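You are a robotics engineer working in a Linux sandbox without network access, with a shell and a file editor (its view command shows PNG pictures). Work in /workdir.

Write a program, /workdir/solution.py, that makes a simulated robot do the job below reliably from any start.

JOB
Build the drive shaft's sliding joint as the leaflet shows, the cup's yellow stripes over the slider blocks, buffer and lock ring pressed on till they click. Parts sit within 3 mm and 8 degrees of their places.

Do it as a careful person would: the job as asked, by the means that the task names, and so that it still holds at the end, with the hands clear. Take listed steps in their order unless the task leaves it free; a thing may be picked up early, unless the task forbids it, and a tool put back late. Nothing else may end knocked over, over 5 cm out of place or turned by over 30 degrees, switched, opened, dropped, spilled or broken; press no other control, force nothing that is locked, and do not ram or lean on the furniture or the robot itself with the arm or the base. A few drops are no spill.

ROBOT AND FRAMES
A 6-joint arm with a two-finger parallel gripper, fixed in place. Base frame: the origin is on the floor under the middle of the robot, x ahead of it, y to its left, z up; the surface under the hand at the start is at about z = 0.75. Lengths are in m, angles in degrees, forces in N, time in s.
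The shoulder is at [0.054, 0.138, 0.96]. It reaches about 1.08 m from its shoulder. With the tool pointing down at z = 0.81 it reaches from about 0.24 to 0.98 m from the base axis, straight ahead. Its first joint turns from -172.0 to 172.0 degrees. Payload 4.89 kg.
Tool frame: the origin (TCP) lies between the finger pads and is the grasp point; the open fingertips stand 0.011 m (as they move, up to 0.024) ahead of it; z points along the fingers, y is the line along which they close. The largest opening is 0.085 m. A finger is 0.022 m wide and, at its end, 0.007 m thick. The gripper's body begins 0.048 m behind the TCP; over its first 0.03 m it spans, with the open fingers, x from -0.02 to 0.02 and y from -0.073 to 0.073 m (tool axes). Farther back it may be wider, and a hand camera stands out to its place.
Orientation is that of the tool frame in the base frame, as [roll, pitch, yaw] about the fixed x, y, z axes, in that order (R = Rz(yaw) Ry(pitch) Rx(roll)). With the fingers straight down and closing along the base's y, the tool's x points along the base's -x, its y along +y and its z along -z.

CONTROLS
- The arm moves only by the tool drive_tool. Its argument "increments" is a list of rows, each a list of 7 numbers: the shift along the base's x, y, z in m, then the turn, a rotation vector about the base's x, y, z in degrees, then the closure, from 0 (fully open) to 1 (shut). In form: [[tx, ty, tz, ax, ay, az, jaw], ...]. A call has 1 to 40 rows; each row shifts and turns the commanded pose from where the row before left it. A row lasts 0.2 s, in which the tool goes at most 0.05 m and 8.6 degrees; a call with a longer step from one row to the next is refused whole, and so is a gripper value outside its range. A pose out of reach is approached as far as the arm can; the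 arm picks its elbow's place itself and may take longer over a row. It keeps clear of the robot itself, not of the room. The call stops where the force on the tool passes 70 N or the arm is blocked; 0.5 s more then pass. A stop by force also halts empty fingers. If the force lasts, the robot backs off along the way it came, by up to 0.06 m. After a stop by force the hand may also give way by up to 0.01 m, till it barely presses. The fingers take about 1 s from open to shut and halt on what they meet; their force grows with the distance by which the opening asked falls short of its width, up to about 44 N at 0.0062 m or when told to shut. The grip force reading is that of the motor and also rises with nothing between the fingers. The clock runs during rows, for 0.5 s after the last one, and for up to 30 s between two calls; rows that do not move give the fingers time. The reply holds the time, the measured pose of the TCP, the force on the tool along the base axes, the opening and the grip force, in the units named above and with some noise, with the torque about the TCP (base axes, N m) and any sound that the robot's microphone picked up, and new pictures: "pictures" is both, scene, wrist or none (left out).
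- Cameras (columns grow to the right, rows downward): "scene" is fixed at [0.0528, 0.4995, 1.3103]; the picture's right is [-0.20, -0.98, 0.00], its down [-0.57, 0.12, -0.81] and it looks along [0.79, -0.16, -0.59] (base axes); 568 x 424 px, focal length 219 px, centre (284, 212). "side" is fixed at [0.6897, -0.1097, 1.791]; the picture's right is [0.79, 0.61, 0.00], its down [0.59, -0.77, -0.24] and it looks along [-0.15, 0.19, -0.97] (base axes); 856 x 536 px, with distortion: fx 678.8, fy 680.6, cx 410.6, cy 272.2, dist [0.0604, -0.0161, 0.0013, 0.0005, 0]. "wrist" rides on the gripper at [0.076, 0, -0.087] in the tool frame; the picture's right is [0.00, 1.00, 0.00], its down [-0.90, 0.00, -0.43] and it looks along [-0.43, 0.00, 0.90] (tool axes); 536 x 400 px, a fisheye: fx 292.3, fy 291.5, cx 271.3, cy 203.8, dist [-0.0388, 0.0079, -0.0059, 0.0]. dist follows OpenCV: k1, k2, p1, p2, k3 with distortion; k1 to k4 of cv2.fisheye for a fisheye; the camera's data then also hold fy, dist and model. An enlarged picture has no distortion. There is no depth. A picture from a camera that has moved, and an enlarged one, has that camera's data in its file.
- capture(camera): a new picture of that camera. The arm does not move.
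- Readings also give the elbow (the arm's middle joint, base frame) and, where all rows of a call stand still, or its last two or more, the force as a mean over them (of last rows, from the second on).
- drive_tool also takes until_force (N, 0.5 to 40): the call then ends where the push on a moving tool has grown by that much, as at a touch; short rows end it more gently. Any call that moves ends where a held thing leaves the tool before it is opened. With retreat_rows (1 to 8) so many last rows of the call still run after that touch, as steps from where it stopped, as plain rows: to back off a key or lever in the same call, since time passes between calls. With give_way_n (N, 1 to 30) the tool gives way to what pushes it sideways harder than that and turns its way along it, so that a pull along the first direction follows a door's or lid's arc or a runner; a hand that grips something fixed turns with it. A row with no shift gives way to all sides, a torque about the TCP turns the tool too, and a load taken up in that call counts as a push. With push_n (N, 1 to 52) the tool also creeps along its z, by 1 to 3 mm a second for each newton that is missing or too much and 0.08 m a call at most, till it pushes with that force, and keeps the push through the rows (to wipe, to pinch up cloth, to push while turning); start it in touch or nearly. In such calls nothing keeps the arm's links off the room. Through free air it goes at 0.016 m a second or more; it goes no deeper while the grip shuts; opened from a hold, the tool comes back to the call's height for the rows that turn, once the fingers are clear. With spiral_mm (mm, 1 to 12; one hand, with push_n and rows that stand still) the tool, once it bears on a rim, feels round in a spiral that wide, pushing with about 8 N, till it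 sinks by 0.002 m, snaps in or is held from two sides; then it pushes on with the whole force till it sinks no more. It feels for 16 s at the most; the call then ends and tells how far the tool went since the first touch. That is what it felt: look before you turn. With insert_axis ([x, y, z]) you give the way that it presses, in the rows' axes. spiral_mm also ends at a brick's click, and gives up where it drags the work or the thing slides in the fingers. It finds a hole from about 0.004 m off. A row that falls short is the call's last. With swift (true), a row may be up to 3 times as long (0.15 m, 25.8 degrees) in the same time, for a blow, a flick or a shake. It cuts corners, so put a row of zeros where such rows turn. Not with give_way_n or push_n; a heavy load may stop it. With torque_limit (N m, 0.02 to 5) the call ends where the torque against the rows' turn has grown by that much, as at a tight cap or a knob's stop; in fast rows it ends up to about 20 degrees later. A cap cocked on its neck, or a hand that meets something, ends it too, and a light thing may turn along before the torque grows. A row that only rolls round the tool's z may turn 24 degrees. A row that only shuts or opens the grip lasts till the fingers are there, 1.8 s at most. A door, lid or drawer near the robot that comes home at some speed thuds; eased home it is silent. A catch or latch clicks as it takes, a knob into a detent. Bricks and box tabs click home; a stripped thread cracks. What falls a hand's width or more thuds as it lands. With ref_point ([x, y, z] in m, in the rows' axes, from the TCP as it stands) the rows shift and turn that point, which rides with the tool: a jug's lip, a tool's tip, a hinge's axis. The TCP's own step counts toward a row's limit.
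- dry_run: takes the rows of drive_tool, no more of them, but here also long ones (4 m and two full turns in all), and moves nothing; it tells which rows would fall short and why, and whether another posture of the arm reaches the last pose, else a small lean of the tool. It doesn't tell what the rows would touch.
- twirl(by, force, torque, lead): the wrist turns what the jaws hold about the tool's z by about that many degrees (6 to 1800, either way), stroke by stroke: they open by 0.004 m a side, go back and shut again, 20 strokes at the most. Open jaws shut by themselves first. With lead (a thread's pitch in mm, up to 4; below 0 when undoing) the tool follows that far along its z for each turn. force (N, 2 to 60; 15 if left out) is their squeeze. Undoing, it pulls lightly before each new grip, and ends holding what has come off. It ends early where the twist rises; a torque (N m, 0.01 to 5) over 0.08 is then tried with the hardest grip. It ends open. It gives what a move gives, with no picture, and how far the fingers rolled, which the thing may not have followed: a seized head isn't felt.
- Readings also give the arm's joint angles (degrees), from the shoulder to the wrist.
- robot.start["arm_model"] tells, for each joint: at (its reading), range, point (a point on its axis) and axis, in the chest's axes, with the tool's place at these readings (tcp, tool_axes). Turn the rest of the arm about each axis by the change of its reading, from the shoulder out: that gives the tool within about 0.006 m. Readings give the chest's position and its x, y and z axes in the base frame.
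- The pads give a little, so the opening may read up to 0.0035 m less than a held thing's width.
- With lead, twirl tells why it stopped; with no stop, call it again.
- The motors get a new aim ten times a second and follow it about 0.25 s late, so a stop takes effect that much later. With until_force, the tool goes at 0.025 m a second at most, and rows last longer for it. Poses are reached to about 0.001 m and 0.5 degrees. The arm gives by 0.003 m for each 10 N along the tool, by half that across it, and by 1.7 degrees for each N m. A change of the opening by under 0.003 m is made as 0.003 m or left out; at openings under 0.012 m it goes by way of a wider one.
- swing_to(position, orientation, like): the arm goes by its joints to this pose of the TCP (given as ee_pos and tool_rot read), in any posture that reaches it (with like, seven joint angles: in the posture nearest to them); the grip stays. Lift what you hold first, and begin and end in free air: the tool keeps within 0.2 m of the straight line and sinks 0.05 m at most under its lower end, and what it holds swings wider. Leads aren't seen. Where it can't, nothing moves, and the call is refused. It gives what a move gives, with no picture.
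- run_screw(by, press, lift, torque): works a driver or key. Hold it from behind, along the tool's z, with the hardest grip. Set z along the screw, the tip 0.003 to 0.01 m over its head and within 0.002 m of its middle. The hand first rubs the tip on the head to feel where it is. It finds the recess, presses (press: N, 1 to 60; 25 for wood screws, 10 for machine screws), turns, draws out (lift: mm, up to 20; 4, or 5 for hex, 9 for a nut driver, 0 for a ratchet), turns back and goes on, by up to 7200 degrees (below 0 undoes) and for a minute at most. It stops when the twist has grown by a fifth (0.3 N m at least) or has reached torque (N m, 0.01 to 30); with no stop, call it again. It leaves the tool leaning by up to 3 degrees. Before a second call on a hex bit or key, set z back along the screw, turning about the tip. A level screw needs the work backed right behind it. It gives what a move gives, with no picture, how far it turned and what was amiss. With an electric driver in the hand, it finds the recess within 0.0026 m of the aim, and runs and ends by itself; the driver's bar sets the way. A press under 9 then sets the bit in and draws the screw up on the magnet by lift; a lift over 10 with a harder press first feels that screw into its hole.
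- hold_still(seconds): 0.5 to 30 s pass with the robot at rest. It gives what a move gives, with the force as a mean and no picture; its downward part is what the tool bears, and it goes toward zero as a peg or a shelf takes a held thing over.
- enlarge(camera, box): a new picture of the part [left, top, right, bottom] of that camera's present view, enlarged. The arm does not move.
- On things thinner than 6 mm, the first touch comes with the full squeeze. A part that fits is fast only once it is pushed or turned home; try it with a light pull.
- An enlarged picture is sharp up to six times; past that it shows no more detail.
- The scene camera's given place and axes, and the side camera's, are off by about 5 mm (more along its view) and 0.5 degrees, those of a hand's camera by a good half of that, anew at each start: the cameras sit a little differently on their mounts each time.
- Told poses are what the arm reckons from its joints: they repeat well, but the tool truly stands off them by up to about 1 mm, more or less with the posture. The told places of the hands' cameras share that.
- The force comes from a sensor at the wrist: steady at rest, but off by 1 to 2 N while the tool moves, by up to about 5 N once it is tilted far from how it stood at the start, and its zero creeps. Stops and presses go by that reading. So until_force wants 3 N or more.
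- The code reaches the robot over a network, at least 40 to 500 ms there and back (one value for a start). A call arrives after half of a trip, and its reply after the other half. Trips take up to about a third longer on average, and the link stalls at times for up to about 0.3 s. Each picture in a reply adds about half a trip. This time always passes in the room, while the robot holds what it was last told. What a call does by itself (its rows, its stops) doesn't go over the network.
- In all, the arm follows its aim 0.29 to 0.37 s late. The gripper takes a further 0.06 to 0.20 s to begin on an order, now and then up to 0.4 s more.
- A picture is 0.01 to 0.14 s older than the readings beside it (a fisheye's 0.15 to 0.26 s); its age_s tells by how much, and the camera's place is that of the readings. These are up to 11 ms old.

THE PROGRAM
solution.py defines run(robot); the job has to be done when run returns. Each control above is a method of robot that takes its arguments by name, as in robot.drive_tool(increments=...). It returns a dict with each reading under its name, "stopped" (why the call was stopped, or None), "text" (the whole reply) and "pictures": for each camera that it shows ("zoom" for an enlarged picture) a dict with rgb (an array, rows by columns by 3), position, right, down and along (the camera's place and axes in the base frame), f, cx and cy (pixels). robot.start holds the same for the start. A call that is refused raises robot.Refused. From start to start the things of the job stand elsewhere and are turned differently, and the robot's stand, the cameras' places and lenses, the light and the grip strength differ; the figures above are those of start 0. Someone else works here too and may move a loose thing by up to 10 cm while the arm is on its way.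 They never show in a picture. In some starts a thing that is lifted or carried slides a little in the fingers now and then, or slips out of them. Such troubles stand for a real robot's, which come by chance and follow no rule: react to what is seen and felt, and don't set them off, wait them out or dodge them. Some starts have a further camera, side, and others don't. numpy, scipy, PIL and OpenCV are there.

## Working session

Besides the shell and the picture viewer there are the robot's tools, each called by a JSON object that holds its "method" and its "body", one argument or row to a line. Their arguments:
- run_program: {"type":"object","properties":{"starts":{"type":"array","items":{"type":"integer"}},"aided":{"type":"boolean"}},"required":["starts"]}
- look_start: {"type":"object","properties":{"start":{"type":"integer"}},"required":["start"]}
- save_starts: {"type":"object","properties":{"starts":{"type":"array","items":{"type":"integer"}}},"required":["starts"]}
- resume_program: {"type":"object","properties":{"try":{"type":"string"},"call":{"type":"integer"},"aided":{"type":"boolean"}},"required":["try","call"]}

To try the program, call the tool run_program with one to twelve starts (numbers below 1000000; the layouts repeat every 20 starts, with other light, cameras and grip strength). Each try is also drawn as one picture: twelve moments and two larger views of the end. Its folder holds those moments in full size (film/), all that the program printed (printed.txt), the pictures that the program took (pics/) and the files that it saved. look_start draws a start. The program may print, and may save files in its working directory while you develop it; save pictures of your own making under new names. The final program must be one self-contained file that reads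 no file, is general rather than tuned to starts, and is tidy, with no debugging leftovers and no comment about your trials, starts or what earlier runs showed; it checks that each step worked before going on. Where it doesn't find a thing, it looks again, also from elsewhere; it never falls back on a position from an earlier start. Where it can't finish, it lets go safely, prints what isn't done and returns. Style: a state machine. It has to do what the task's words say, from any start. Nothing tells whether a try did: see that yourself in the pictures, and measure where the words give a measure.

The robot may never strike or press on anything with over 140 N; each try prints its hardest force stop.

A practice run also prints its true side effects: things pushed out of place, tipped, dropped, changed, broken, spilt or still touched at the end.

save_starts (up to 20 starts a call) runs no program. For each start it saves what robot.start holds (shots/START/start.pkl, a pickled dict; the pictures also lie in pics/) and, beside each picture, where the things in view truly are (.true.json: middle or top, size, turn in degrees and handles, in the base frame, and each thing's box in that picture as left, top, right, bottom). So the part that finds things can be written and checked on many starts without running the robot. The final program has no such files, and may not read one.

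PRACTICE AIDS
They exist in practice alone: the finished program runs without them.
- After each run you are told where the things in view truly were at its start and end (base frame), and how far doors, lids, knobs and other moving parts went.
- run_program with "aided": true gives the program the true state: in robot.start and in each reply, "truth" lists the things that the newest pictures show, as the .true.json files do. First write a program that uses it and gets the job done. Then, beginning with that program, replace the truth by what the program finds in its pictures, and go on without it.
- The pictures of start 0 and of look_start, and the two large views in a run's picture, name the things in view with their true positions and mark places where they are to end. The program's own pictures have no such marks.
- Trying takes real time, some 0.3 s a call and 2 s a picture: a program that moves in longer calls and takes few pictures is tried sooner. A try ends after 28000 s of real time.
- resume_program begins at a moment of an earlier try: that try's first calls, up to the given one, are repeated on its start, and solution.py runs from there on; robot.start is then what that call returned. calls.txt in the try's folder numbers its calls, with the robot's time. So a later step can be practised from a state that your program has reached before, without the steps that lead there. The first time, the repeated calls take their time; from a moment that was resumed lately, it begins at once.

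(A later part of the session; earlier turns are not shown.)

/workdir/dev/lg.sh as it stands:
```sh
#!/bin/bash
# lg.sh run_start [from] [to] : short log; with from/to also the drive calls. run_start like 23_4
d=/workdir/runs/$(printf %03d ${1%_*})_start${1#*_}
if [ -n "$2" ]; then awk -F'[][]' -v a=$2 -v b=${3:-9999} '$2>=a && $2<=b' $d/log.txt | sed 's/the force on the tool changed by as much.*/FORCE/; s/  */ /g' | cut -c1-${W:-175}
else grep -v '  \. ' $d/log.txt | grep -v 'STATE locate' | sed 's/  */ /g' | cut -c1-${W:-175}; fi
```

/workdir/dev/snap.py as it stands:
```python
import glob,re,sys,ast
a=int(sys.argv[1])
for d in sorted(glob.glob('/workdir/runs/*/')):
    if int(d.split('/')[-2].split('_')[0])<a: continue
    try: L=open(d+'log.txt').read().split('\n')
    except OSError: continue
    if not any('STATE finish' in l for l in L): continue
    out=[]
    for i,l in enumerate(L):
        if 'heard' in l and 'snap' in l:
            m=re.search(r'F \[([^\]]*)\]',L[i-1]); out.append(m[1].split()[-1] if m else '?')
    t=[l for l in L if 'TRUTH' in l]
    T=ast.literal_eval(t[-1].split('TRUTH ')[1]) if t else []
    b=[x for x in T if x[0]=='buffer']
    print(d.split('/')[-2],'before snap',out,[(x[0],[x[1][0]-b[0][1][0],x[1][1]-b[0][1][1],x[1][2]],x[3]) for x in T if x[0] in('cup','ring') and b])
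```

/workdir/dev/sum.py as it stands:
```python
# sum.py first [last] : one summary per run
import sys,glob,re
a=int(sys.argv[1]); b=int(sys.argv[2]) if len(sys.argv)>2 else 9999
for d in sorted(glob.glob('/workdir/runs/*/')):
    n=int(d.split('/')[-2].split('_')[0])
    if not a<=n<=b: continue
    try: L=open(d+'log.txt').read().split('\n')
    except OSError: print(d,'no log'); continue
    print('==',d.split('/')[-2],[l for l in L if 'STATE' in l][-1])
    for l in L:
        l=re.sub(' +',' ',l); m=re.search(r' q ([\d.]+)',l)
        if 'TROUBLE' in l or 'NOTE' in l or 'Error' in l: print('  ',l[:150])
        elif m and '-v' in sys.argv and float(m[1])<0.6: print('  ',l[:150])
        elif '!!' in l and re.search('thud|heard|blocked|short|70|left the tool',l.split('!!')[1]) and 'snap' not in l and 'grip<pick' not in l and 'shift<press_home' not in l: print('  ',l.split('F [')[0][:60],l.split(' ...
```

```bash
cd /workdir; python3 dev/sum.py 46; python3 dev/snap.py 46; grep TRUTH runs/046_start103/log.txt | tail -4 | cut -c1-420
```

```text
== 046_start100 [428] STATE finish  t855 cpu31
   [149] NOTE fill True [118, 140, 120] 0.86 [101, 116, 101] 0.88 [101, 90, 40] 0.45 [113, 101, 46] 0.46 [np.float64(0.0)]
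   [216] NOTE fill True [108, 130, 105] 0.81 [113, 78, 21] 0.28 [92, 88, 37] 0.42 [88, 85, 35] 0.42 [np.float64(2.0)]
   [261] . shift<unload<press_home [ -0.4 0.2 168.9] [179.9, 0.  stopped in row 5: the held thing left the tool; the commanded pose is now the m
   [270] NOTE blocks [ -0.6 16.1 120.5] [ 0.6 -16. 120.5] rolls -0.9 -0.7 line 92.1
   [386] . follow<travel<seat_part [ 21.6 -110.3 160.6] [-179.9  heard: thud | stopped in row 22: the held thing left the tool; the commanded po
   [386] TROUBLE Setback the arm was stopped: stopped in row 22: the held thing left the tool; the commanded pose is now the measured one
== 046_start101 [457] STATE finish  t889 cpu34
   [101] TROUBLE Setback the boot does not sit well in the fingers
   [153] TROUBLE Setback the cross pin does not sit well in the fingers
   [218] NOTE fill True [129, 157, 138] 0.88 [119, 129, 111] 0.86 [110, 102, 48] 0.47 [127, 117, 56] 0.48 [np.float64(0.0)]
   [259] NOTE fill True [110, 141, 115] 0.81 [108, 79, 21] 0.26 [93, 96, 41] 0.43 [87, 89, 38] 0.43 [np.float64(2.0)]
   [318] NOTE blocks [ -0.5 16.1 120.5] [ 0.7 -15.9 120.2] rolls 0.5 -1.7 line 92.2
== 046_start102 [389] STATE finish  t786 cpu26
   [148] NOTE fill True [127, 136, 105] 0.78 [104, 110, 88] 0.79 [104, 90, 36] 0.41 [110, 95, 40] 0.42 [np.float64(-0.0)]
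   [190] NOTE fill True [159, 178, 132] 0.75 [139, 107, 49] 0.46 [131, 119, 45] 0.38 [128, 118, 45] 0.39 [np.float64(2.0)]
   [247] NOTE blocks [ -0.6 16. 120.3] [ 0.4 -16.3 120.4] rolls -0.7 1.0 line 91.7
== 046_start103 [395] STATE finish  t835 cpu28
   [152] NOTE fill True [114, 132, 107] 0.81 [100, 113, 94] 0.84 [95, 84, 34] 0.41 [106, 93, 41] 0.45 [np.float64(-0.0)]
   [193] NOTE fill True [107, 127, 94] 0.75 [97, 73, 26] 0.36 [87, 82, 30] 0.37 [84, 79, 29] 0.37 [np.float64(2.0)]
   [247] NOTE blocks [ -0.6 16.3 120.8] [ 0.5 -15.8 120.5] rolls 0.7 0.8 line 92.0
   [281] TROUBLE Setback the band is not where it was
== 046_start104 [410] STATE finish  t847 cpu28
   [146] NOTE fill True [104, 118, 102] 0.87 [93, 104, 91] 0.88 [84, 73, 32] 0.44 [97, 85, 38] 0.45 [np.float64(1.0)]
   [170] . follow<travel<hang_block [-89.5 87.2 91.6] [179.6, 0  stopped in row 22: the held thing left the tool; the commanded pose is now the 
   [170] TROUBLE Setback the arm was stopped: stopped in row 22: the held thing left the tool; the commanded pose is now the measured one
   [206] NOTE fill True [108, 134, 104] 0.78 [100, 71, 17] 0.24 [88, 88, 34] 0.39 [83, 82, 32] 0.39 [np.float64(2.0)]
   [261] NOTE blocks [ -0.7 16.1 120.2] [ 0.7 -16.1 120.4] rolls 0.8 0.7 line 92.5
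== 046_start105 [598] STATE finish  t1242 cpu47
   [104] . follow<travel<insert_pin [-43. 232.2 52.4] [-179.9,   stopped in row 5: the held thing left the tool; the commanded pose is now the m
   [104] TROUBLE Setback the arm was stopped: stopped in row 5: the held thing left the tool; the commanded pose is now the measured one
   [187] NOTE fill True [113, 137, 120] 0.88 [107, 129, 113] 0.88 [94, 89, 40] 0.45 [105, 100, 46] 0.46 [np.float64(-0.0)]
   [235] NOTE fill True [102, 128, 101] 0.79 [95, 68, 16] 0.23 [85, 86, 34] 0.40 [82, 83, 33] 0.40 [np.float64(2.0)]
   [260] TROUBLE Setback the buffer does not sit well in the fingers
   [320] NOTE blocks [ -0.5 16.2 120.5] [ 0.5 -16.1 120.4] rolls 1.1 0.8 line 91.9
   [352] TROUBLE Setback the cup would not go on
   [371] NOTE blocks [ 0.3 16.8 120.6] [ -0.1 -16.1 120. ] rolls 0.7 42.1 line 89.4
   [389] NOTE blocks [ 0.7 16.3 120.4] [ -0.9 -16.1 120.2] rolls -1.0 0.5 line 87.1
   [422] TROUBLE Setback the cup would not go on
   [441] NOTE blocks [ 0.3 16.3 120.3] [ -1.3 -16.3 120.2] rolls -10.5 0.4 line 87.2
   [464] NOTE blocks [ 0.2 16.2 120.3] [ 0.2 -16.3 120.4] rolls -0.3 -1.7 line 90.0
== 046_start106 [402] STATE finish  t825 cpu26
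   [152] NOTE fill True [103, 123, 109] 0.88 [117, 96, 53] 0.56 [96, 87, 40] 0.46 [103, 93, 44] 0.47 [np.float64(-1.0)]
   [197] NOTE fill True [120, 148, 125] 0.84 [99, 93, 56] 0.61 [93, 95, 40] 0.42 [91, 93, 40] 0.43 [np.float64(1.0)]
   [250] . shift<unload<press_home [ -0.8 0.2 169.1] [179.8, 0.  stopped in row 6: the held thing left the tool; the commanded pose is now the m
   [259] NOTE blocks [ -0.5 16.3 120.4] [ 0.5 -16. 120.4] rolls -1.3 1.1 line 91.8
== 046_start107 [412] STATE finish  t813 cpu28
   [168] NOTE fill True [113, 133, 108] 0.82 [100, 115, 96] 0.84 [99, 89, 37] 0.42 [108, 96, 42] 0.44 [np.float64(0.0)]
   [209] NOTE fill True [142, 143, 95] 0.67 [126, 90, 29] 0.33 [107, 101, 38] 0.38 [101, 98, 38] 0.38 [np.float64(3.0)]
   [265] NOTE blocks [ -0.7 15.9 120.5] [ 0.3 -16.3 120.6] rolls -0.8 -1.2 line 91.7
== 046_start108 [434] STATE finish  t838 cpu30
   [145] NOTE fill True [132, 126, 99] 0.79 [134, 99, 46] 0.47 [110, 88, 36] 0.41 [117, 100, 43] 0.43 [np.float64(-1.0)]
   [191] NOTE fill False [77, 53, 11] 0.21 [74, 52, 12] 0.24 [106, 102, 37] 0.37 [94, 91, 33] 0.36 [np.float64(7.0)]
   [192] TROUBLE Setback the right slider block missed the pin
   [248] NOTE fill True [123, 140, 98] 0.70 [117, 81, 21] 0.27 [101, 97, 35] 0.37 [97, 93, 34] 0.36 [np.float64(2.0)]
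   [293] . shift<unload<press_home [ -0.5 -0.3 168.8] [-179.7,   stopped in row 6: the held thing left the tool; the commanded pose is now the m
   [302] NOTE blocks [ -0.6 16.2 120.8] [ 0.9 -16. 120.4] rolls -0.2 -1.1 line 92.6
== 046_start109 [434] STATE finish  t813 cpu31
   [151] NOTE fill True [91, 104, 87] 0.84 [120, 80, 25] 0.31 [88, 79, 33] 0.42 [99, 87, 38] 0.44 [np.float64(-1.0)]
   [213] NOTE fill True [114, 138, 103] 0.75 [103, 125, 93] 0.74 [90, 88, 32] 0.37 [84, 82, 30] 0.37 [np.float64(0.0)]
   [266] . shift<unload<press_home [ -0.3 -0.4 168.9] [-179.9,   stopped in row 5: the held thing left the tool; the commanded pose is now the m
   [275] NOTE blocks [ -0.5 16. 120.5] [ 0.7 -16.3 120.7] rolls -0.3 1.1 line 92.1
   [324] . follow<travel<seat_part [108. 143.1 73.7] [-179.9, -  stopped in row 8: the held thing left the tool; the commanded pose is now the m
   [324] TROUBLE Setback the arm was stopped: stopped in row 8: the held thing left the tool; the commanded pose is now the measured one
== 046_start110 [432] STATE finish  t903 cpu36
   [151] NOTE fill True [96, 115, 94] 0.82 [107, 94, 59] 0.63 [86, 77, 32] 0.42 [93, 84, 36] 0.43 [np.float64(-1.0)]
   [190] NOTE fill True [112, 131, 102] 0.78 [100, 106, 75] 0.71 [90, 83, 32] 0.39 [85, 80, 30] 0.38 [np.float64(1.0)]
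   [240] NOTE blocks [ -0.6 16.3 120.6] [ 0.6 -16.4 120.6] rolls 0.1 -0.0 line 92.1
   [348] TROUBLE Setback the fingers missed the lock ring
   [378] TROUBLE Setback the lock ring has moved
== 046_start41 [559] STATE finish  t1028 cpu31
   [80] . follow<travel<seat_part [176.1 292.3 81.1] [179.8, 0.  stopped in row 8: the held thing left the tool; the commanded pose is now the m
   [80] TROUBLE Setback the arm was stopped: stopped in row 8: the held thing left the tool; the commanded pose is now the measured one
   [166] NOTE fill True [121, 138, 109] 0.79 [140, 107, 53] 0.50 [107, 95, 39] 0.41 [123, 109, 46] 0.43 [np.float64(-2.0)]
   [206] NOTE fill True [132, 155, 114] 0.73 [117, 84, 24] 0.28 [106, 103, 38] 0.37 [102, 98, 37] 0.38 [np.float64(-0.0)]
   [256] NOTE blocks [ -0.8 16.1 120.3] [ 0.5 -16. 120.2] rolls 1.0 0.1 line 92.3
   [538] TROUBLE Setback the lock ring did not click
046_start100 before snap ['16.6', '23.1'] [('cup', [1, 0, 137], 0), ('ring', [1, 0, 169], 0)]
046_start101 before snap ['23.3', '22.'] [('cup', [0, 0, 137], 0), ('ring', [0, 0, 169], 0)]
046_start102 before snap ['25.2', '26.5'] [('cup', [0, 0, 137], 0), ('ring', [0, 0, 169], 0)]
046_start103 before snap ['16.6', '30.2'] []
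046_start104 before snap ['17.2', '23.5'] [('cup', [0, 0, 137], 0), ('ring', [0, 0, 169], 0)]
046_start105 before snap ['25.6', '14.9'] [('cup', [0, -1, 137], 0), ('ring', [0, -1, 169], 0)]
046_start106 before snap ['23.5', '30.'] [('cup', [0, -1, 137], 0), ('ring', [0, -1, 169], 0)]
046_start107 before snap ['16.7', '31.7'] [('cup', [0, 0, 137], 0), ('ring', [0, 0, 169], 0)]
046_start108 before snap ['20.5', '20.3'] [('cup', [1, 0, 137], 0), ('ring', [1, 0, 169], 0)]
046_start109 before snap ['9.6', '22.9'] [('cup', [0, 1, 138], 0), ('ring', [0, 1, 170], 0)]
046_start110 before snap ['16.4', '16.1'] [('cup', [0, -1, 137], 0), ('ring', [-1, -1, 169], 0)]
046_start41 before snap ['16.4', '28.6'] [('cup', [0, 0, 137], 0), ('ring', [0, 0, 169], 0)]
[279] TRUTH [('boot', [0, 0, 81], 81.0, 0), ('pin', [0, 0, 122], 92.0, 11), ('block', [1, -16, 121], 90.0, 0), ('block', [0, 16, 121], -90.0, 0), ('cup', [0, 0, 138], 92.0, 0)]
[315] TRUTH [('boot', [0, 0, 81], 81.0, 0), ('pin', [0, 0, 122], 92.0, 11), ('block', [1, -16, 121], 90.0, 0), ('block', [0, 16, 121], -90.0, 0), ('cup', [0, 0, 138], 92.0, 0), ('band', [0, 0, 102], -45.0, 0)]
[358] TRUTH [('boot', [0, 0, 81], 81.0, 0), ('pin', [0, 0, 122], 92.0, 11), ('block', [1, -16, 121], 90.0, 0), ('block', [0, 16, 121], -90.0, 0), ('cup', [0, 0, 138], 92.0, 0), ('band', [0, 0, 102], -45.0, 0), ('bearing', [0, 0, 162], 107.0, 0)]
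[395] TRUTH [('boot', [0, 0, 81], 81.0, 0), ('pin', [0, 0, 122], 92.0, 11), ('block', [1, -16, 121], 90.0, 0), ('block', [0, 16, 121], -90.0, 0), ('cup', [0, 0, 138], 92.0, 0), ('band', [0, 0, 102], -45.0, 0), ('bearing', [0, 0, 162], 107.0, 0), ('ring', [0, 0, 170], -71.0, 0)]
```

```bash
cd /workdir && cat src/b_vision.py
```

```text
# ---------------------------------------------------------------- pictures

EDGE_WAYS, EDGE_BORDER = 12, 110


class View:
    """A picture with its camera: pinhole, or fisheye for the hand camera's whole view."""

    def __init__(self, picture, tool=None, mount=np.zeros(6)):
        self.rgb = picture["rgb"]
        self.size = np.array(self.rgb.shape[1::-1])
        self.focal = np.array([picture["f"], picture.get("fy") or picture["f"]])
        self.centre = np.array([picture["cx"], picture["cy"]])
        self.fisheye = picture["dist"] if picture.get("model") == "fisheye" else None
        axes = np.stack([picture["right"], picture["down"], picture["along"]], 1)
        self.told = Pose(picture["position"], Rotation.from_matrix(axes).as_matrix())
        self.tool = None
        if tool is not None:
            self.tool = Pose(tool.p, self.told.R @ Rotation.from_matrix(CAMERA_AXES.T).as_matrix())
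            self.told.p = self.tool.out(CAMERA_AT)
        self.remount(mount)
        self.tone = cv2.GaussianBlur(16 * np.sqrt(self.rgb.astype(np.float32) + 4), (0, 0), 0.9)

    def remount(self, mount):
        self.camera = self.told @ Pose(mount[:3], turn(mount[3:]))

    def project(self, points):
        local = self.camera.into(points)
        if self.fisheye is None:
            return self.centre + self.focal * local[..., :2] / np.maximum(local[..., 2:], 1e-3)
        radius = np.linalg.norm(local[..., :2], axis=-1, keepdims=True) + 1e-9
        angle = np.minimum(np.arctan2(radius, local[..., 2:]), 1.4)
        bent = angle * (1 + sum(k * angle ** (2 * n + 2) for n, k in enumerate(self.fisheye)))
        return self.centre + self.focal * local[..., :2] / radius * bent

    def shows(self, pixels, margin=3):
        return np.all((pixels > margin) & (pixels < self.size - 1 - margin), axis=-1)

    def sample(self, image, pixels):
        pixels = np.asarray(pixels, np.float32) - 0.5
        return cv2.remap(image, pixels[..., 0], pixels[..., 1], cv2.INTER_LINEAR,
                         borderMode=cv2.BORDER_REPLICATE)

    def pixel_size(self, point):
        return self.camera.into(point)[2] / self.focal[0]

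    def edge_maps(self):
        """For each direction, how clear an edge crosses it: at half size, with an empty border."""
        dy, dx = np.gradient(cv2.GaussianBlur(self.tone, (0, 0), 1.3), axis=(0, 1))
        total = (dx * dx + dy * dy).sum(2) + 1e-6
        maps = []
        for angle in np.arange(EDGE_WAYS) * math.pi / EDGE_WAYS:
            across = ((dx * math.cos(angle) + dy * math.sin(angle)) ** 2).sum(2)
            clear = (across / total) ** 3 * np.sqrt(across) / (np.sqrt(across) + 2.5)
            maps.append(np.pad(cv2.resize(clear, None, fx=0.5, fy=0.5, interpolation=cv2.INTER_AREA), EDGE_BORDER))
        return maps


class Eye:
    """The hand camera, with the error of its mount once that is known."""

    def __init__(self, arm):
        self.arm = arm
        self.mount = np.zeros(6)
        self.lens = arm.robot.start["pictures"]["wrist"]

    def whole(self):
        picture = self.arm.robot.capture(camera="wrist")["pictures"]["wrist"]
        return View(picture, self.arm.pose, self.mount)

    def zoom(self, point, span):
        """An enlarged picture that covers about span around the point."""
        axes = self.arm.pose.R @ CAMERA_AXES
        lens = dict(self.lens, right=axes[:, 0], down=axes[:, 1], along=axes[:, 2])
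        view = View(lens, self.arm.pose, self.mount)
        half = max(42, span / 2 / np.linalg.norm(point - view.camera.p) * view.focal[0])
        half = min(half, view.size[1] / 2 - 1)
        middle = np.clip(view.project(point), half, view.size - half)
        box = [int(k) for k in (*(middle - half), *(middle + half))]
        picture = self.arm.robot.enlarge(camera="wrist", box=box)["pictures"]["zoom"]
        return View(picture, self.arm.pose, self.mount)


def viewpoint(target, yaw, pitch, distance, above=0.0):
    """The tool pose that shows target at this distance, that angle above the picture's middle."""
    axes = hand_axes(yaw, pitch)
    sight = axes @ CAMERA_AXES @ [0, -math.sin(above), math.cos(above)]
    return Pose(target - distance * sight - axes @ CAMERA_AT, axes)


# ---------------------------------------------------------------- shapes

def curve(function, count, first=0.0, last=2 * math.pi):
    """Points along a parametric curve, with their tangents: an array [count, 2, 3]."""
    t = first + (last - first) * (np.arange(count) + 0.5) / count
    points = function(t)
    return np.stack([points, unit(function(t + 1e-4) - points)], 1)


def circle(radius, z):
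    count = int(np.clip(radius / MM * 4, 28, 64))
    return curve(lambda a: np.stack([radius * np.cos(a), radius * np.sin(a), z + 0 * a], 1), count)


def segment(a, b, count=10):
    a, b = np.array(a, float), np.array(b, float)
    return curve(lambda t: a + t[:, None] * (b - a), count, 0.06, 0.94)


class Round:
    """A turned part, z along its axis. Outlines and rims are (radius, z) in millimetres.

    flanks: the stretches of its outside, by number, whose silhouettes make good edges.
    """
    sides = np.arange(0, 360, 15) * DEG

    def __init__(self, outside, bore, rims, flanks=()):
        self.outside = np.array(outside, float) * MM
        self.bore = np.array(bore or [(-1, 0)], float) * MM
        self.rims = np.concatenate([circle(r * MM, z * MM) for r, z in rims])
        self.flanks = [self.outside[k:k + 2] for k in flanks]
        self.corners = np.concatenate([circle(r, z)[::2, 0] for r, z in self.outside])
        self.radius = self.outside[:, 0].max()
        self.bottom, self.top = self.outside[0, 1], self.outside[-1, 1]
        self.middle = EZ * (self.bottom + self.top) / 2
        self.span = math.hypot(2 * self.radius, self.top - self.bottom)

    def contains(self, points):
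        r, z = np.hypot(points[..., 0], points[..., 1]), points[..., 2]
        skin = 0.05 * MM
        return ((z > self.bottom + skin) & (z < self.top - skin)
                & (r < np.interp(z, self.outside[:, 1], self.outside[:, 0]) - skin)
                & (r > np.interp(z, self.bore[:, 1], self.bore[:, 0]) + skin))

    def edges(self, eye):
        found = [self.rims]
        for (r0, z0), (r1, z1) in self.flanks:
            cosine = (r0 + (r1 - r0) * (eye[2] - z0) / (z1 - z0)) / (math.hypot(eye[0], eye[1]) + 1e-9)
            for sign in (-1, 1) if abs(cosine) < 0.95 else ():
                side = level(heading(eye) + sign * math.acos(cosine))
                count = int(np.clip((z1 - z0) / MM / 1.5, 4, 20))
                found.append(segment(r0 * side + EZ * z0, r1 * side + EZ * z1, count))
        return np.concatenate(found)


class Oval:
    """A soft round part as fingers that close along its y narrow it."""

    def __init__(self, shape, narrowing):
        self.shape, self.middle, self.span = shape, shape.middle, shape.span
        self.scale = np.array([1.0, narrowing, 1.0])

    def contains(self, points):
        return self.shape.contains(points / self.scale)

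    def edges(self, eye):
        return self.shape.edges(eye / self.scale) * self.scale


class Block:
    """A slider block about its middle, z along its bore."""
    half, depth, bevel, bore = 8.35 * MM, 3.9 * MM, 1.4 * MM, 5.25 * MM
    middle, span, bottom, top = np.zeros(3), 26 * MM, -depth, depth
    sides = np.arange(0, 360, 90) * DEG

    def __init__(self):
        found = [circle(self.bore, z) for z in (-self.depth, self.depth)]
        flat = self.half - self.bevel
        for angle in self.sides:
            side = Pose(R=turn(EZ * angle))
            for sign in (-1, 1):
                found.append(segment(*side.out([[self.half, -flat, sign * self.depth],
                                                [self.half, flat, sign * self.depth]]), 12))
                found.append(segment(*side.out([[self.half, sign * flat, -self.depth],
                                                [self.half, sign * flat, self.depth]]), 5))
        self.lines = np.concatenate(found)
        self.corners = self.lines[:, 0]

    def contains(self, points):
        x, y, z = np.abs(np.moveaxis(points, -1, 0)) + 0.05 * MM
        return ((np.maximum(x, y) < self.half) & (x + y < 2 * self.half - self.bevel)
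                & (z < self.depth) & (np.hypot(x, y) > self.bore + 0.15 * MM))

    def edges(self, eye):
        return self.lines


class Plate:
    """The fixture's red plate, by the edges that stand out against the bench."""
    half = np.array([45.0, 62.0]) * MM
    height = 7 * MM
    middle, span = np.zeros(3), 155 * MM

    def contains(self, points):
        x, y, z = np.abs(points[..., 0]), np.abs(points[..., 1]), points[..., 2]
        return (x < 26 * MM) & (y < 32 * MM) & (z < 38 * MM)

    def edges(self, eye):
        found = []
        for across, along in ((0, 1), (1, 0)):
            for sign in (-1, 1):
                ends = np.zeros((2, 3))
                ends[:, across] = sign * (self.half[across] - 0.1 * MM)
                ends[:, along] = -self.half[along], self.half[along]
                ends[:, 2] = 1.0 * MM if sign * eye[across] > self.half[across] else self.height - 0.2 * MM
                found.append(segment(*ends, 18))
        return np.concatenate(found)


class Fingers:
    """The two fingers in the tool frame, as far as they hide things."""

    def __init__(self, opening):
        self.opening = opening

    def contains(self, points):
        x, y, z = np.abs(points[..., 0]), np.abs(points[..., 1]), points[..., 2]
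        return ((x < PAD_HALF_WIDTH + 0.7 * MM) & (y > self.opening / 2 - 0.3 * MM)
                & (y < self.opening / 2 + 16 * MM) & (z < tip_reach(self.opening) + 0.7 * MM))


HOLE_HEIGHT, HOLE_RADIUS, SHAFT_RADIUS, SPIGOT_TOP = 121 * MM, 5.2 * MM, 12 * MM, 140 * MM


class Shaft(Round):
    """The shaft in the fixture's frame, with the mouths of its cross hole."""

    def __init__(self):
        super().__init__([(18, 51), (18, 55), (12, 55.1), (12, 131), (10, 133), (5, 133.01),
                          (5, 139), (4, 140)], None, [(4, 140), (5, 139), (10, 133), (12, 131)])
        self.middle, self.span = EZ * 130 * MM, 36 * MM
        for sign in (-1, 1):
            def mouth(a):
                x = HOLE_RADIUS * np.cos(a)
                return np.stack([x, sign * np.sqrt(SHAFT_RADIUS ** 2 - x ** 2),
                                 HOLE_HEIGHT + HOLE_RADIUS * np.sin(a)], 1)
            self.rims = np.concatenate([self.rims, curve(mouth, 24)])


PLATE, SHAFT, BLOCK = Plate(), Shaft(), Block()
BOOT = Round([(16.3, 0), (16.3, 8.9), (20.4, 11.9), (18.5, 16.2), (25.3, 20.6), (21.9, 26), (29.3, 30.6),
              (26.5, 35.3), (29.7, 37.6), (29.7, 40.4), (27.9, 40.5), (27.6, 49.4)],
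             [(12.7, 0), (12.7, 8), (23.2, 40.5), (26.5, 40.6), (26.7, 49.4)],
             [(27.8, 49.4), (29.7, 40.4), (23.2, 40.5), (12.7, 0), (16.3, 0)], [0, 1, 2, 3, 4, 5, 6, 10])
PIN = Round([(4, -20), (5, -19), (5, 19), (4, 20)], None, [(4, -20), (5, -19), (5, 19), (4, 20)], [1])
BUFFER = Round([(9.9, 0), (9.9, 10.3), (8.4, 11.8)], [(5, 0), (5, 7), (-1, 7.01)],
               [(5, 0), (9.9, 0), (9.9, 10.3), (8.4, 11.8)], [0])
CUP = Round([(26, 0), (26, 51), (23, 54), (13, 54.01), (13, 57), (10, 57.01), (10, 69), (8, 69.5),
             (8, 78.8), (6.8, 80)], None,
            [(26, 0), (26, 51), (23, 54), (13, 57), (10, 69), (8, 78.8), (6.8, 80)], [0, 5])
BAND = Round([(30.5, 0), (30.5, 8.7)], [(29.3, 0), (29.3, 8.7)], [(30.5, 8.7), (29.3, 8.7)])
BEARING = Round([(21, 0), (21, 12)], [(10.2, 0), (10.2, 11.4), (10.8, 12)],
                [(21, 11.7), (18.85, 12), (13.1, 12), (10.8, 12)])
RING = Round([(14, 0), (14, 4)], [(8.2, 0), (8.2, 3.4), (8.8, 4)], [(13.85, 4), (8.8, 4), (14, 0)])


# ---------------------------------------------------------------- edge fitting

def visible_edges(view, shape, pose, screens=()):
    """The shape's edge samples that neither it nor the screens, (shape, pose) pairs, hide."""
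    edges = shape.edges(pose.into(view.camera.p))
    points = pose.out(edges[:, 0])
    steps = np.concatenate([np.arange(0.3, 12, 0.4), np.arange(12, 110, 1.2)]) * MM
    rays = points[:, None] + unit(view.camera.p - points)[:, None] * steps[:, None]
    shown = view.shows(view.project(points))
    for screen, where in [(shape, pose), *screens]:
        shown &= ~screen.contains(where.into(rays)).any(1)
    return edges[shown]


def outline(view, edges, pose):
    """Where the edge samples lie in the picture, and their normals there."""
    pixels = view.project(pose.out(edges[:, 0]))
    along = unit(view.project(pose.out(edges[:, 0] + 1e-4 * edges[:, 1])) - pixels)
    return pixels, along[:, ::-1] * [-1, 1]


def find_edges(view, pixels, normals, reach):
    """The picture's edge next to each sample, within reach pixels, and how clear it is (0 to 1)."""
    offsets = np.arange(-reach - 1, reach + 1.01, 0.5)
    across = pixels[:, None] + normals[:, None] * offsets[:, None]
    along = normals[:, None, ::-1] * [-1, 1]
    profile = sum(view.sample(view.tone, across + k * along) for k in (-3, -1, 1, 3)) / 4
    slope, offsets = np.linalg.norm(profile[:, 2:] - profile[:, :-2], axis=2), offsets[2:-2]
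    before, here, after = slope[:, :-2], slope[:, 1:-1], slope[:, 2:]
    merit = np.sqrt(here) * (here >= before) * (here > after) * np.exp(-(offsets / reach) ** 2)
    pick = np.arange(len(pixels)), merit.argmax(1)
    a, b, c = before[pick], here[pick], after[pick]
    clarity = np.clip((b - 2.5) / 5, 0, 1) * (merit[pick] > 0)
    offset = offsets[pick[1]] + 0.25 * (a - c) / np.minimum(a - 2 * b + c, -1e-6)
    return pixels + normals * np.where(clarity > 0, offset, 0)[:, None], clarity


def adjust(scene, count, reaches):
    """Fits count unknowns, each a priori 0 +- 1, to the edges in pictures.

    scene(x) lists (view, shape, pose, screens). Gives x and, for each entry, the share of its
    edge samples that lie on an edge of the picture.
    """
    x = np.zeros(count)
    for reach in reaches:
        targets = []
        for view, shape, pose, screens in scene(x):
            edges = visible_edges(view, shape, pose, screens)
            if len(edges) < 8:
                targets.append(None)
                continue
            pixels, normals = outline(view, edges, pose)
            targets.append((edges[:, 0], normals, *find_edges(view, pixels, normals, reach)))
        if not any(targets):
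            return x, [0.0] * len(targets)

        def misses(values):
            return [((view.project(pose.out(target[0])) - target[2]) * target[1]).sum(1)
                    for (view, _, pose, _), target in zip(scene(values), targets) if target]

        trust = np.concatenate([t[3] * min(1.0, 40 / len(t[3])) for t in targets if t])
        miss = np.concatenate(misses(x))
        slopes = np.stack([np.concatenate(misses(x + 1e-3 * e)) - miss for e in np.eye(count)], 1) / 1e-3
        change = np.zeros(count)
        for _ in range(6):
            weight = trust / (1 + ((miss + slopes @ change) / max(0.7, reach / 4)) ** 2)
            change = -np.linalg.solve(slopes.T @ (slopes * weight[:, None]) + np.eye(count),
                                      slopes.T @ (weight * miss) + x)
        x = x + change
    left = iter(misses(x))
    return x, [float(np.mean((np.abs(next(left)) < 1.5) & (t[3] > 0.2))) if t else 0.0 for t in targets]


def best_shift(view, shape, pose, screens, reach):
    """Slides the outline over the picture. Gives the best overlap and its shift in pixels."""
    edges = visible_edges(view, shape, pose, screens)
    if len(edges) < 8:
        return 0.0, np.zeros(2)
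    pixels, normals = outline(view, edges[::1 + len(edges) // 130], pose)
    reach = int(min(reach / 2, EDGE_BORDER))
    ways = np.round(np.arctan2(normals[:, 1], normals[:, 0]) / math.pi * EDGE_WAYS).astype(int) % EDGE_WAYS
    corners = (pixels / 2).astype(int) + EDGE_BORDER - reach
    size = 2 * reach + 1
    score = sum(view.edge_maps[way][row:row + size, column:column + size]
                for way, (column, row) in zip(ways, corners)) / len(ways)
    return float(score.max()), 2.0 * (np.array(np.unravel_index(score.argmax(), score.shape))[::-1] - reach)


def fit_pose(views, shape, guesses, spread, axes=np.eye(3), search=0.0, screens=()):
    """The pose that best explains the views, and the share of edges that it explains.

    spread says how far the guesses may be off: three shifts along the axes, three turns about
    them. With search, the outline is first slid that far over the first view.
    """
    spread = np.asarray(spread, float)
    view, ranked = views[0], []
    for guess in guesses:
        score = 0.0
        if search:
            middle = guess.out(shape.middle)
            score, shift = best_shift(view, shape, guess, screens, search / view.pixel_size(middle))
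            ways = axes * spread[:3]
            effect = (view.project(middle + 1e-3 * ways.T) - view.project(middle)).T / 1e-3
            guess = guess.shifted(ways @ np.linalg.pinv(effect) @ shift)
        ranked.append((score, guess))
    results = []
    for _, guess in sorted(ranked, key=lambda pair: -pair[0])[:3]:
        def moved(x):
            change = x * spread
            return guess.turned(axes @ change[3:], guess.out(shape.middle)).shifted(axes @ change[:3])
        x, shares = adjust(lambda x: [(v, shape, moved(x), screens) for v in views], 6, (7, 5, 3, 2, 2))
        results.append((moved(x), float(np.mean(shares))))
    return max(results, key=lambda result: result[1])
```

```bash
cd /workdir && grep TRUTH runs/046_start103/log.txt | grep buffer | head -2 | cut -c1-300; W=150 dev/lg.sh 46_41 490 560 | grep -v '\. rest' | head -90
```

```text
[241] TRUTH [('boot', [0, 0, 81], 81.0, 0), ('pin', [0, 0, 122], 92.0, 11), ('block', [1, -16, 121], 90.0, 0), ('block', [0, 16, 121], -90.0, 0), ('buffer', [0, 0, 140], 168.0, 0)]
[247] TRUTH [('boot', [0, 0, 81], 81.0, 0), ('pin', [0, 0, 122], 92.0, 11), ('block', [1, -16, 121], 90.0, 0), ('block', [0, 16, 121], -90.0, 0), ('buffer', [0, 0, 140], 168.0, 0)]
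[490] . feel<advance<lower<press_home [ 0.6 0.8 196.4] [-179.8, -0.1, -160.8] F [ 0.4 -0.1 0.1] w18.9 g0 !! stopped in row 2: FORCE
[491] . shift<advance<lower<press_home [ 0.7 0.8 196.3] [-179.8, -0.1, -160.8] F [0.6 0. 1.7] w18.9 g0 
[492] . feel<advance<lower<press_home [ 0.7 0.8 196.4] [-179.8, -0.1, -160.8] F [0.8 0.1 0.1] w18.9 g0 !! stopped in row 2: FORCE
[493] . shift<advance<lower<press_home [ 0.7 0.8 196.3] [-179.8, -0.1, -160.8] F [0.5 0. 1.7] w18.9 g1 
[494] . feel<advance<lower<press_home [ 0.6 0.8 196.4] [-179.8, -0.1, -160.8] F [ 0.7 -0.1 -0.1] w18.9 g0 !! stopped in row 2: FORCE
[495] . shift<advance<lower<press_home [ 0.6 0.8 196.3] [-179.8, -0.1, -160.8] F [ 0.6 -0.2 1.5] w18.9 g0 
[496] . feel<advance<lower<press_home [ 0.7 0.8 196.4] [-179.8, -0.1, -160.8] F [ 0.9 -0.2 -0.1] w18.9 g0 !! stopped in row 2: FORCE
[497] . shift<advance<lower<press_home [ 0.7 0.8 196.3] [-179.8, -0.1, -160.8] F [ 0.6 -0.1 1.5] w18.9 g0 
[498] . feel<advance<lower<press_home [ 0.7 0.8 196.4] [-179.8, -0.1, -160.8] F [ 1. 0.1 -0.3] w18.9 g0 !! stopped in row 2: FORCE
[499] . shift<advance<lower<press_home [ 0.7 0.8 196.3] [-179.8, -0.1, -160.8] F [ 0.6 -0.1 1.5] w18.9 g0 
[500] . feel<advance<lower<press_home [ 0.6 0.8 196.4] [-179.8, -0.1, -160.8] F [ 0.6 0. -0.1] w18.9 g0 !! stopped in row 2: FORCE
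[501] . shift<advance<lower<press_home [ 0.7 0.8 196.3] [-179.8, -0.1, -160.8] F [ 0.6 -0.1 1.5] w18.9 g1 
[502] . feel<advance<lower<press_home [ 0.7 0.8 196.4] [-179.8, -0.1, -160.8] F [ 0.8 0. -0.2] w18.9 g0 !! stopped in row 2: FORCE
[503] . shift<advance<lower<press_home [ 0.7 0.8 196.3] [-179.8, -0.1, -160.8] F [ 0.5 -0.1 1.6] w18.9 g0 
[504] . feel<advance<lower<press_home [ 0.6 0.8 196.4] [-179.8, -0.1, -160.8] F [ 0.9 -0.2 0.1] w18.9 g0 !! stopped in row 2: FORCE
[505] . shift<advance<lower<press_home [ 0.6 0.8 196.3] [-179.8, -0.1, -160.8] F [ 0.6 -0.2 1.6] w18.9 g0 
[506] . feel<advance<lower<press_home [ 0.6 0.8 196.4] [-179.8, -0.1, -160.8] F [ 0.9 -0.2 0. ] w18.9 g0 !! stopped in row 2: FORCE
[507] . shift<advance<lower<press_home [ 0.6 0.8 196.3] [-179.8, -0.1, -160.8] F [ 0.6 -0.1 1.6] w18.9 g0 
[508] . feel<advance<lower<press_home [ 0.7 0.8 196.4] [-179.8, -0.1, -160.8] F [ 0.9 0.2 -0.3] w18.9 g0 !! stopped in row 2: FORCE
[509] . shift<advance<lower<press_home [ 0.7 0.8 196.3] [-179.8, -0.1, -160.8] F [ 0.6 -0.1 1.5] w18.9 g0 
[510] . feel<advance<lower<press_home [ 0.7 0.8 196.4] [-179.8, -0.1, -160.8] F [ 0.7 0.1 -0.1] w18.9 g0 !! stopped in row 2: FORCE
[511] . shift<advance<lower<press_home [ 0.7 0.8 196.3] [-179.8, -0.1, -160.8] F [ 0.6 -0. 1.5] w18.9 g0 
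[512] . feel<advance<lower<press_home [ 0.6 0.8 196.4] [-179.8, -0.1, -160.8] F [0.9 0. 0.1] w18.9 g0 !! stopped in row 2: FORCE
[513] . shift<advance<lower<press_home [ 0.6 0.8 196.3] [-179.8, -0.1, -160.8] F [ 0.7 -0.1 1.6] w18.9 g0 
[514] . feel<advance<lower<press_home [ 0.6 0.8 196.4] [-179.8, -0.1, -160.8] F [ 0.8 -0.1 -0.3] w18.9 g0 !! stopped in row 2: FORCE
[515] . shift<advance<lower<press_home [ 0.6 0.8 196.3] [-179.8, -0.1, -160.8] F [ 0.7 -0.1 1.5] w18.9 g0 
[516] . feel<advance<lower<press_home [ 0.7 0.8 196.4] [-179.8, -0.1, -160.8] F [ 0.7 0.2 -0.1] w18.9 g0 !! stopped in row 2: FORCE
[517] . shift<advance<lower<press_home [ 0.7 0.8 196.3] [-179.8, -0.1, -160.8] F [ 0.7 -0. 1.6] w18.9 g0 
[518] . feel<advance<lower<press_home [ 0.7 0.8 196.4] [-179.8, -0.1, -160.8] F [ 1.1 -0.2 -0.2] w18.9 g0 !! stopped in row 2: FORCE
[519] . shift<advance<lower<press_home [ 0.7 0.8 196.3] [-179.8, -0.1, -160.8] F [ 0.7 -0.1 1.5] w18.9 g0 
[520] . feel<advance<lower<press_home [ 0.6 0.8 196.4] [-179.8, -0.1, -160.8] F [0.6 0.2 0. ] w18.9 g1 !! stopped in row 2: FORCE
[521] . shift<advance<lower<press_home [ 0.6 0.8 196.3] [-179.8, -0.1, -160.8] F [0.6 0.1 1.5] w18.9 g0 
[522] . feel<advance<lower<press_home [ 0.7 0.8 196.4] [-179.8, -0.1, -160.8] F [0.8 0.2 0.1] w18.9 g0 !! stopped in row 2: FORCE
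[523] . shift<advance<lower<press_home [ 0.7 0.8 196.3] [-179.8, -0.1, -160.8] F [0.6 0. 1.5] w18.9 g0 
[524] . feel<advance<lower<press_home [ 0.6 0.8 196.4] [-179.8, -0.1, -160.8] F [ 0.8 0.1 -0.2] w18.9 g0 !! stopped in row 2: FORCE
[525] . shift<advance<lower<press_home [ 0.7 0.8 196.3] [-179.8, -0.1, -160.8] F [ 0.8 -0. 1.5] w18.9 g0 
[526] . feel<advance<lower<press_home [ 0.7 0.8 196.4] [-179.8, -0.1, -160.8] F [ 1.1 0.1 -0.2] w18.9 g0 !! stopped in row 2: FORCE
[527] . shift<advance<lower<press_home [ 0.7 0.8 196.3] [-179.8, -0.1, -160.8] F [0.8 0. 1.6] w18.9 g0 
[528] . feel<advance<lower<press_home [ 0.6 0.8 196.4] [-179.8, -0.1, -160.8] F [1.1 0. 0.2] w18.9 g0 !! stopped in row 2: FORCE
[529] . shift<advance<lower<press_home [ 0.6 0.8 196.3] [-179.8, -0.1, -160.8] F [ 0.8 -0.1 1.6] w18.9 g0 
[530] . feel<advance<lower<press_home [ 0.6 0.8 196.4] [-179.8, -0.1, -160.8] F [0.9 0.1 0. ] w18.9 g0 !! stopped in row 2: FORCE
[531] . shift<advance<lower<press_home [ 0.6 0.8 196.3] [-179.8, -0.1, -160.8] F [ 0.8 -0.1 1.5] w18.9 g0 
[532] . feel<advance<lower<press_home [ 0.7 0.8 196.4] [-179.8, -0.1, -160.8] F [ 1.2 0.2 -0.1] w18.9 g0 !! stopped in row 2: FORCE
[533] . shift<advance<lower<press_home [ 0.7 0.8 196.3] [-179.8, -0.1, -160.8] F [ 0.8 -0. 1.6] w18.9 g0 
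[534] . feel<advance<lower<press_home [ 0.7 0.8 196.4] [-179.8, -0.1, -160.8] F [ 1.1 0.2 -0.1] w18.9 g0 !! stopped in row 2: FORCE
[535] . shift<advance<lower<press_home [ 0.7 0.8 196.3] [-179.8, -0.1, -160.8] F [ 0.8 -0.1 1.6] w18.9 g0 
[536] . feel<advance<lower<press_home [ 0.5 0.8 196.4] [-179.8, -0.1, -160.8] F [ 1.1 -0.2 -0.2] w18.9 g1 !! stopped in row 2: FORCE
[537] . shift<advance<lower<press_home [ 0.6 0.8 196.3] [-179.8, -0.1, -160.8] F [ 0.7 -0.2 1.6] w18.9 g0 
[538] . shift<press_home [ 0.2 0.8 220.2] [-179.8, -0.1, -160.8] F [-0.1 -0.1 -0.7] w18.4 g0 
[538] TROUBLE Setback the lock ring did not click
[538] STATE recover lock ring t986 cpu31
[540] . grip<recover [ 0.2 0.7 220.2] [179.8, 0.2, -160.8] F [ 0.3 0.2 -0.6] w36.5 g0 
[541] . shift<back_off<recover [ 0.4 0.8 270.3] [179.8, 0.2, -160.8] F [ 0. -0.3 -1. ] w36.8 g0 
[541] STATE look_at_shaft lock ring t991 cpu31
[542] . follow<travel<find_on_shaft<look_at_shaft [-41.3 0.4 257.4] [179.7, 20.2, 179.8] F [-0.5 0.3 -1.2] w84.8 g0 
[543] fit o088_ring_find q 0.93 p [579.9 181.5 920.6] moved [-0.3 -0.3 1.3] rot [-0.1 -0.5 0. ] err [-0.1, 1.5, -0.4] yaw -80 tilt 0
[543] STATE carry_on lock ring t995 cpu31
[543] STATE press_home lock ring t995 cpu31
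[544] . follow<travel<press_home [ 0.2 0. 214.7] [-179.9, -0.2, -101.0] F [ 0. 0.8 -0.2] w84.8 g0 
[545] . grip<press_home [ 0.2 0. 214.7] [-179.9, -0.2, -101.0] F [-0.1 0.7 -0. ] w17.9 g0 
[546] . follow<move<place<press_home [ 0.3 0.1 204.5] [-179.9, -0.2, -101.0] F [ 0.3 -0.1 -0.9] w17.9 g0 
[547] . shift<place<press_home [ 0.3 -0.1 205.6] [-179.9, -0.2, -101.0] F [ 0.2 0. -0.8] w17.9 g0 
[549] . feel<advance<lower<press_home [ 0.4 0. 196.5] [-179.9, -0.2, -101.0] F [0.6 0.4 0.3] w17.9 g0 !! stopped in row 7: FORCE
[550] . shift<advance<lower<press_home [ 0.4 0. 196.4] [-179.9, -0.1, -101.0] F [0.5 0.5 2.1] w17.9 g0 
[551] . shift<advance<lower<press_home [ 0.7 0. 196.3] [-179.8, -0.1, -101.0] F [-0.5 0.5 8.8] w17.9 g0 
[552] . shift<advance<lower<press_home [ 0.9 0.2 196.2] [-179.8, -0.1, -101.0] F [-2. 0.4 15.8] w18.4 g1 
[553] . shift<advance<lower<press_home [ 0.8 0.3 196.1] [-179.6, -0.1, -101.0] F [-1.1 0. 22.2] w18.4 g1 
[554] . shift<advance<lower<press_home [ 1.1 0.4 196.1] [-179.4, -0.1, -101.0] F [-2.4 -0.3 28.6] w18.9 g2 
[555] . shift<advance<lower<press_home [ 0.2 0.4 195.1] [-179.5, -0.1, -101.0] F [-1.5 -0.7 28. ] w18.4 g1 !! heard: snap
[556] . shift<unload<press_home [ -0.6 0.6 195.2] [-179.6, 0.1, -101.0] F [2.8 2.4 6.1] w18.4 g0 
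[557] . shift<press_home [ -1.9 0. 216.8] [-179.9, -0.2, -101.0] F [ 0.3 0.7 -0.9] w17.9 g0 
[557] STATE check lock ring t1023 cpu31
[558] . follow<travel<find_on_shaft<check [-40.8 0.3 254.2] [-179.9, 19.8, -179.8] F [ 0.2 0. -1. ] w85.1 g0 
[559] fit o089_ring_find q 0.85 p [580.3 181.7 919.9] moved [ 0. -0.1 0.6] rot [ 0.1 0.3 -0. ] err [0.3, 1.7, 0.9] yaw -81 tilt 0
[559] TRUTH [('boot', [0, -1, 80], -120.0, 0), ('pin', [0, -1, 121], 92.0, 11), ('block', [0, 15, 120], 90.0, 0), ('block', [1, -17, 120], 91.0, 0), (
[559] STATE finish t1028 cpu31
[560] . shift<back_off<finish [-41.3 0.1 314.5] [-179.9, 19.8, -179.8] F [-0.5 0.2 -1.9] w85.1 g0 
```

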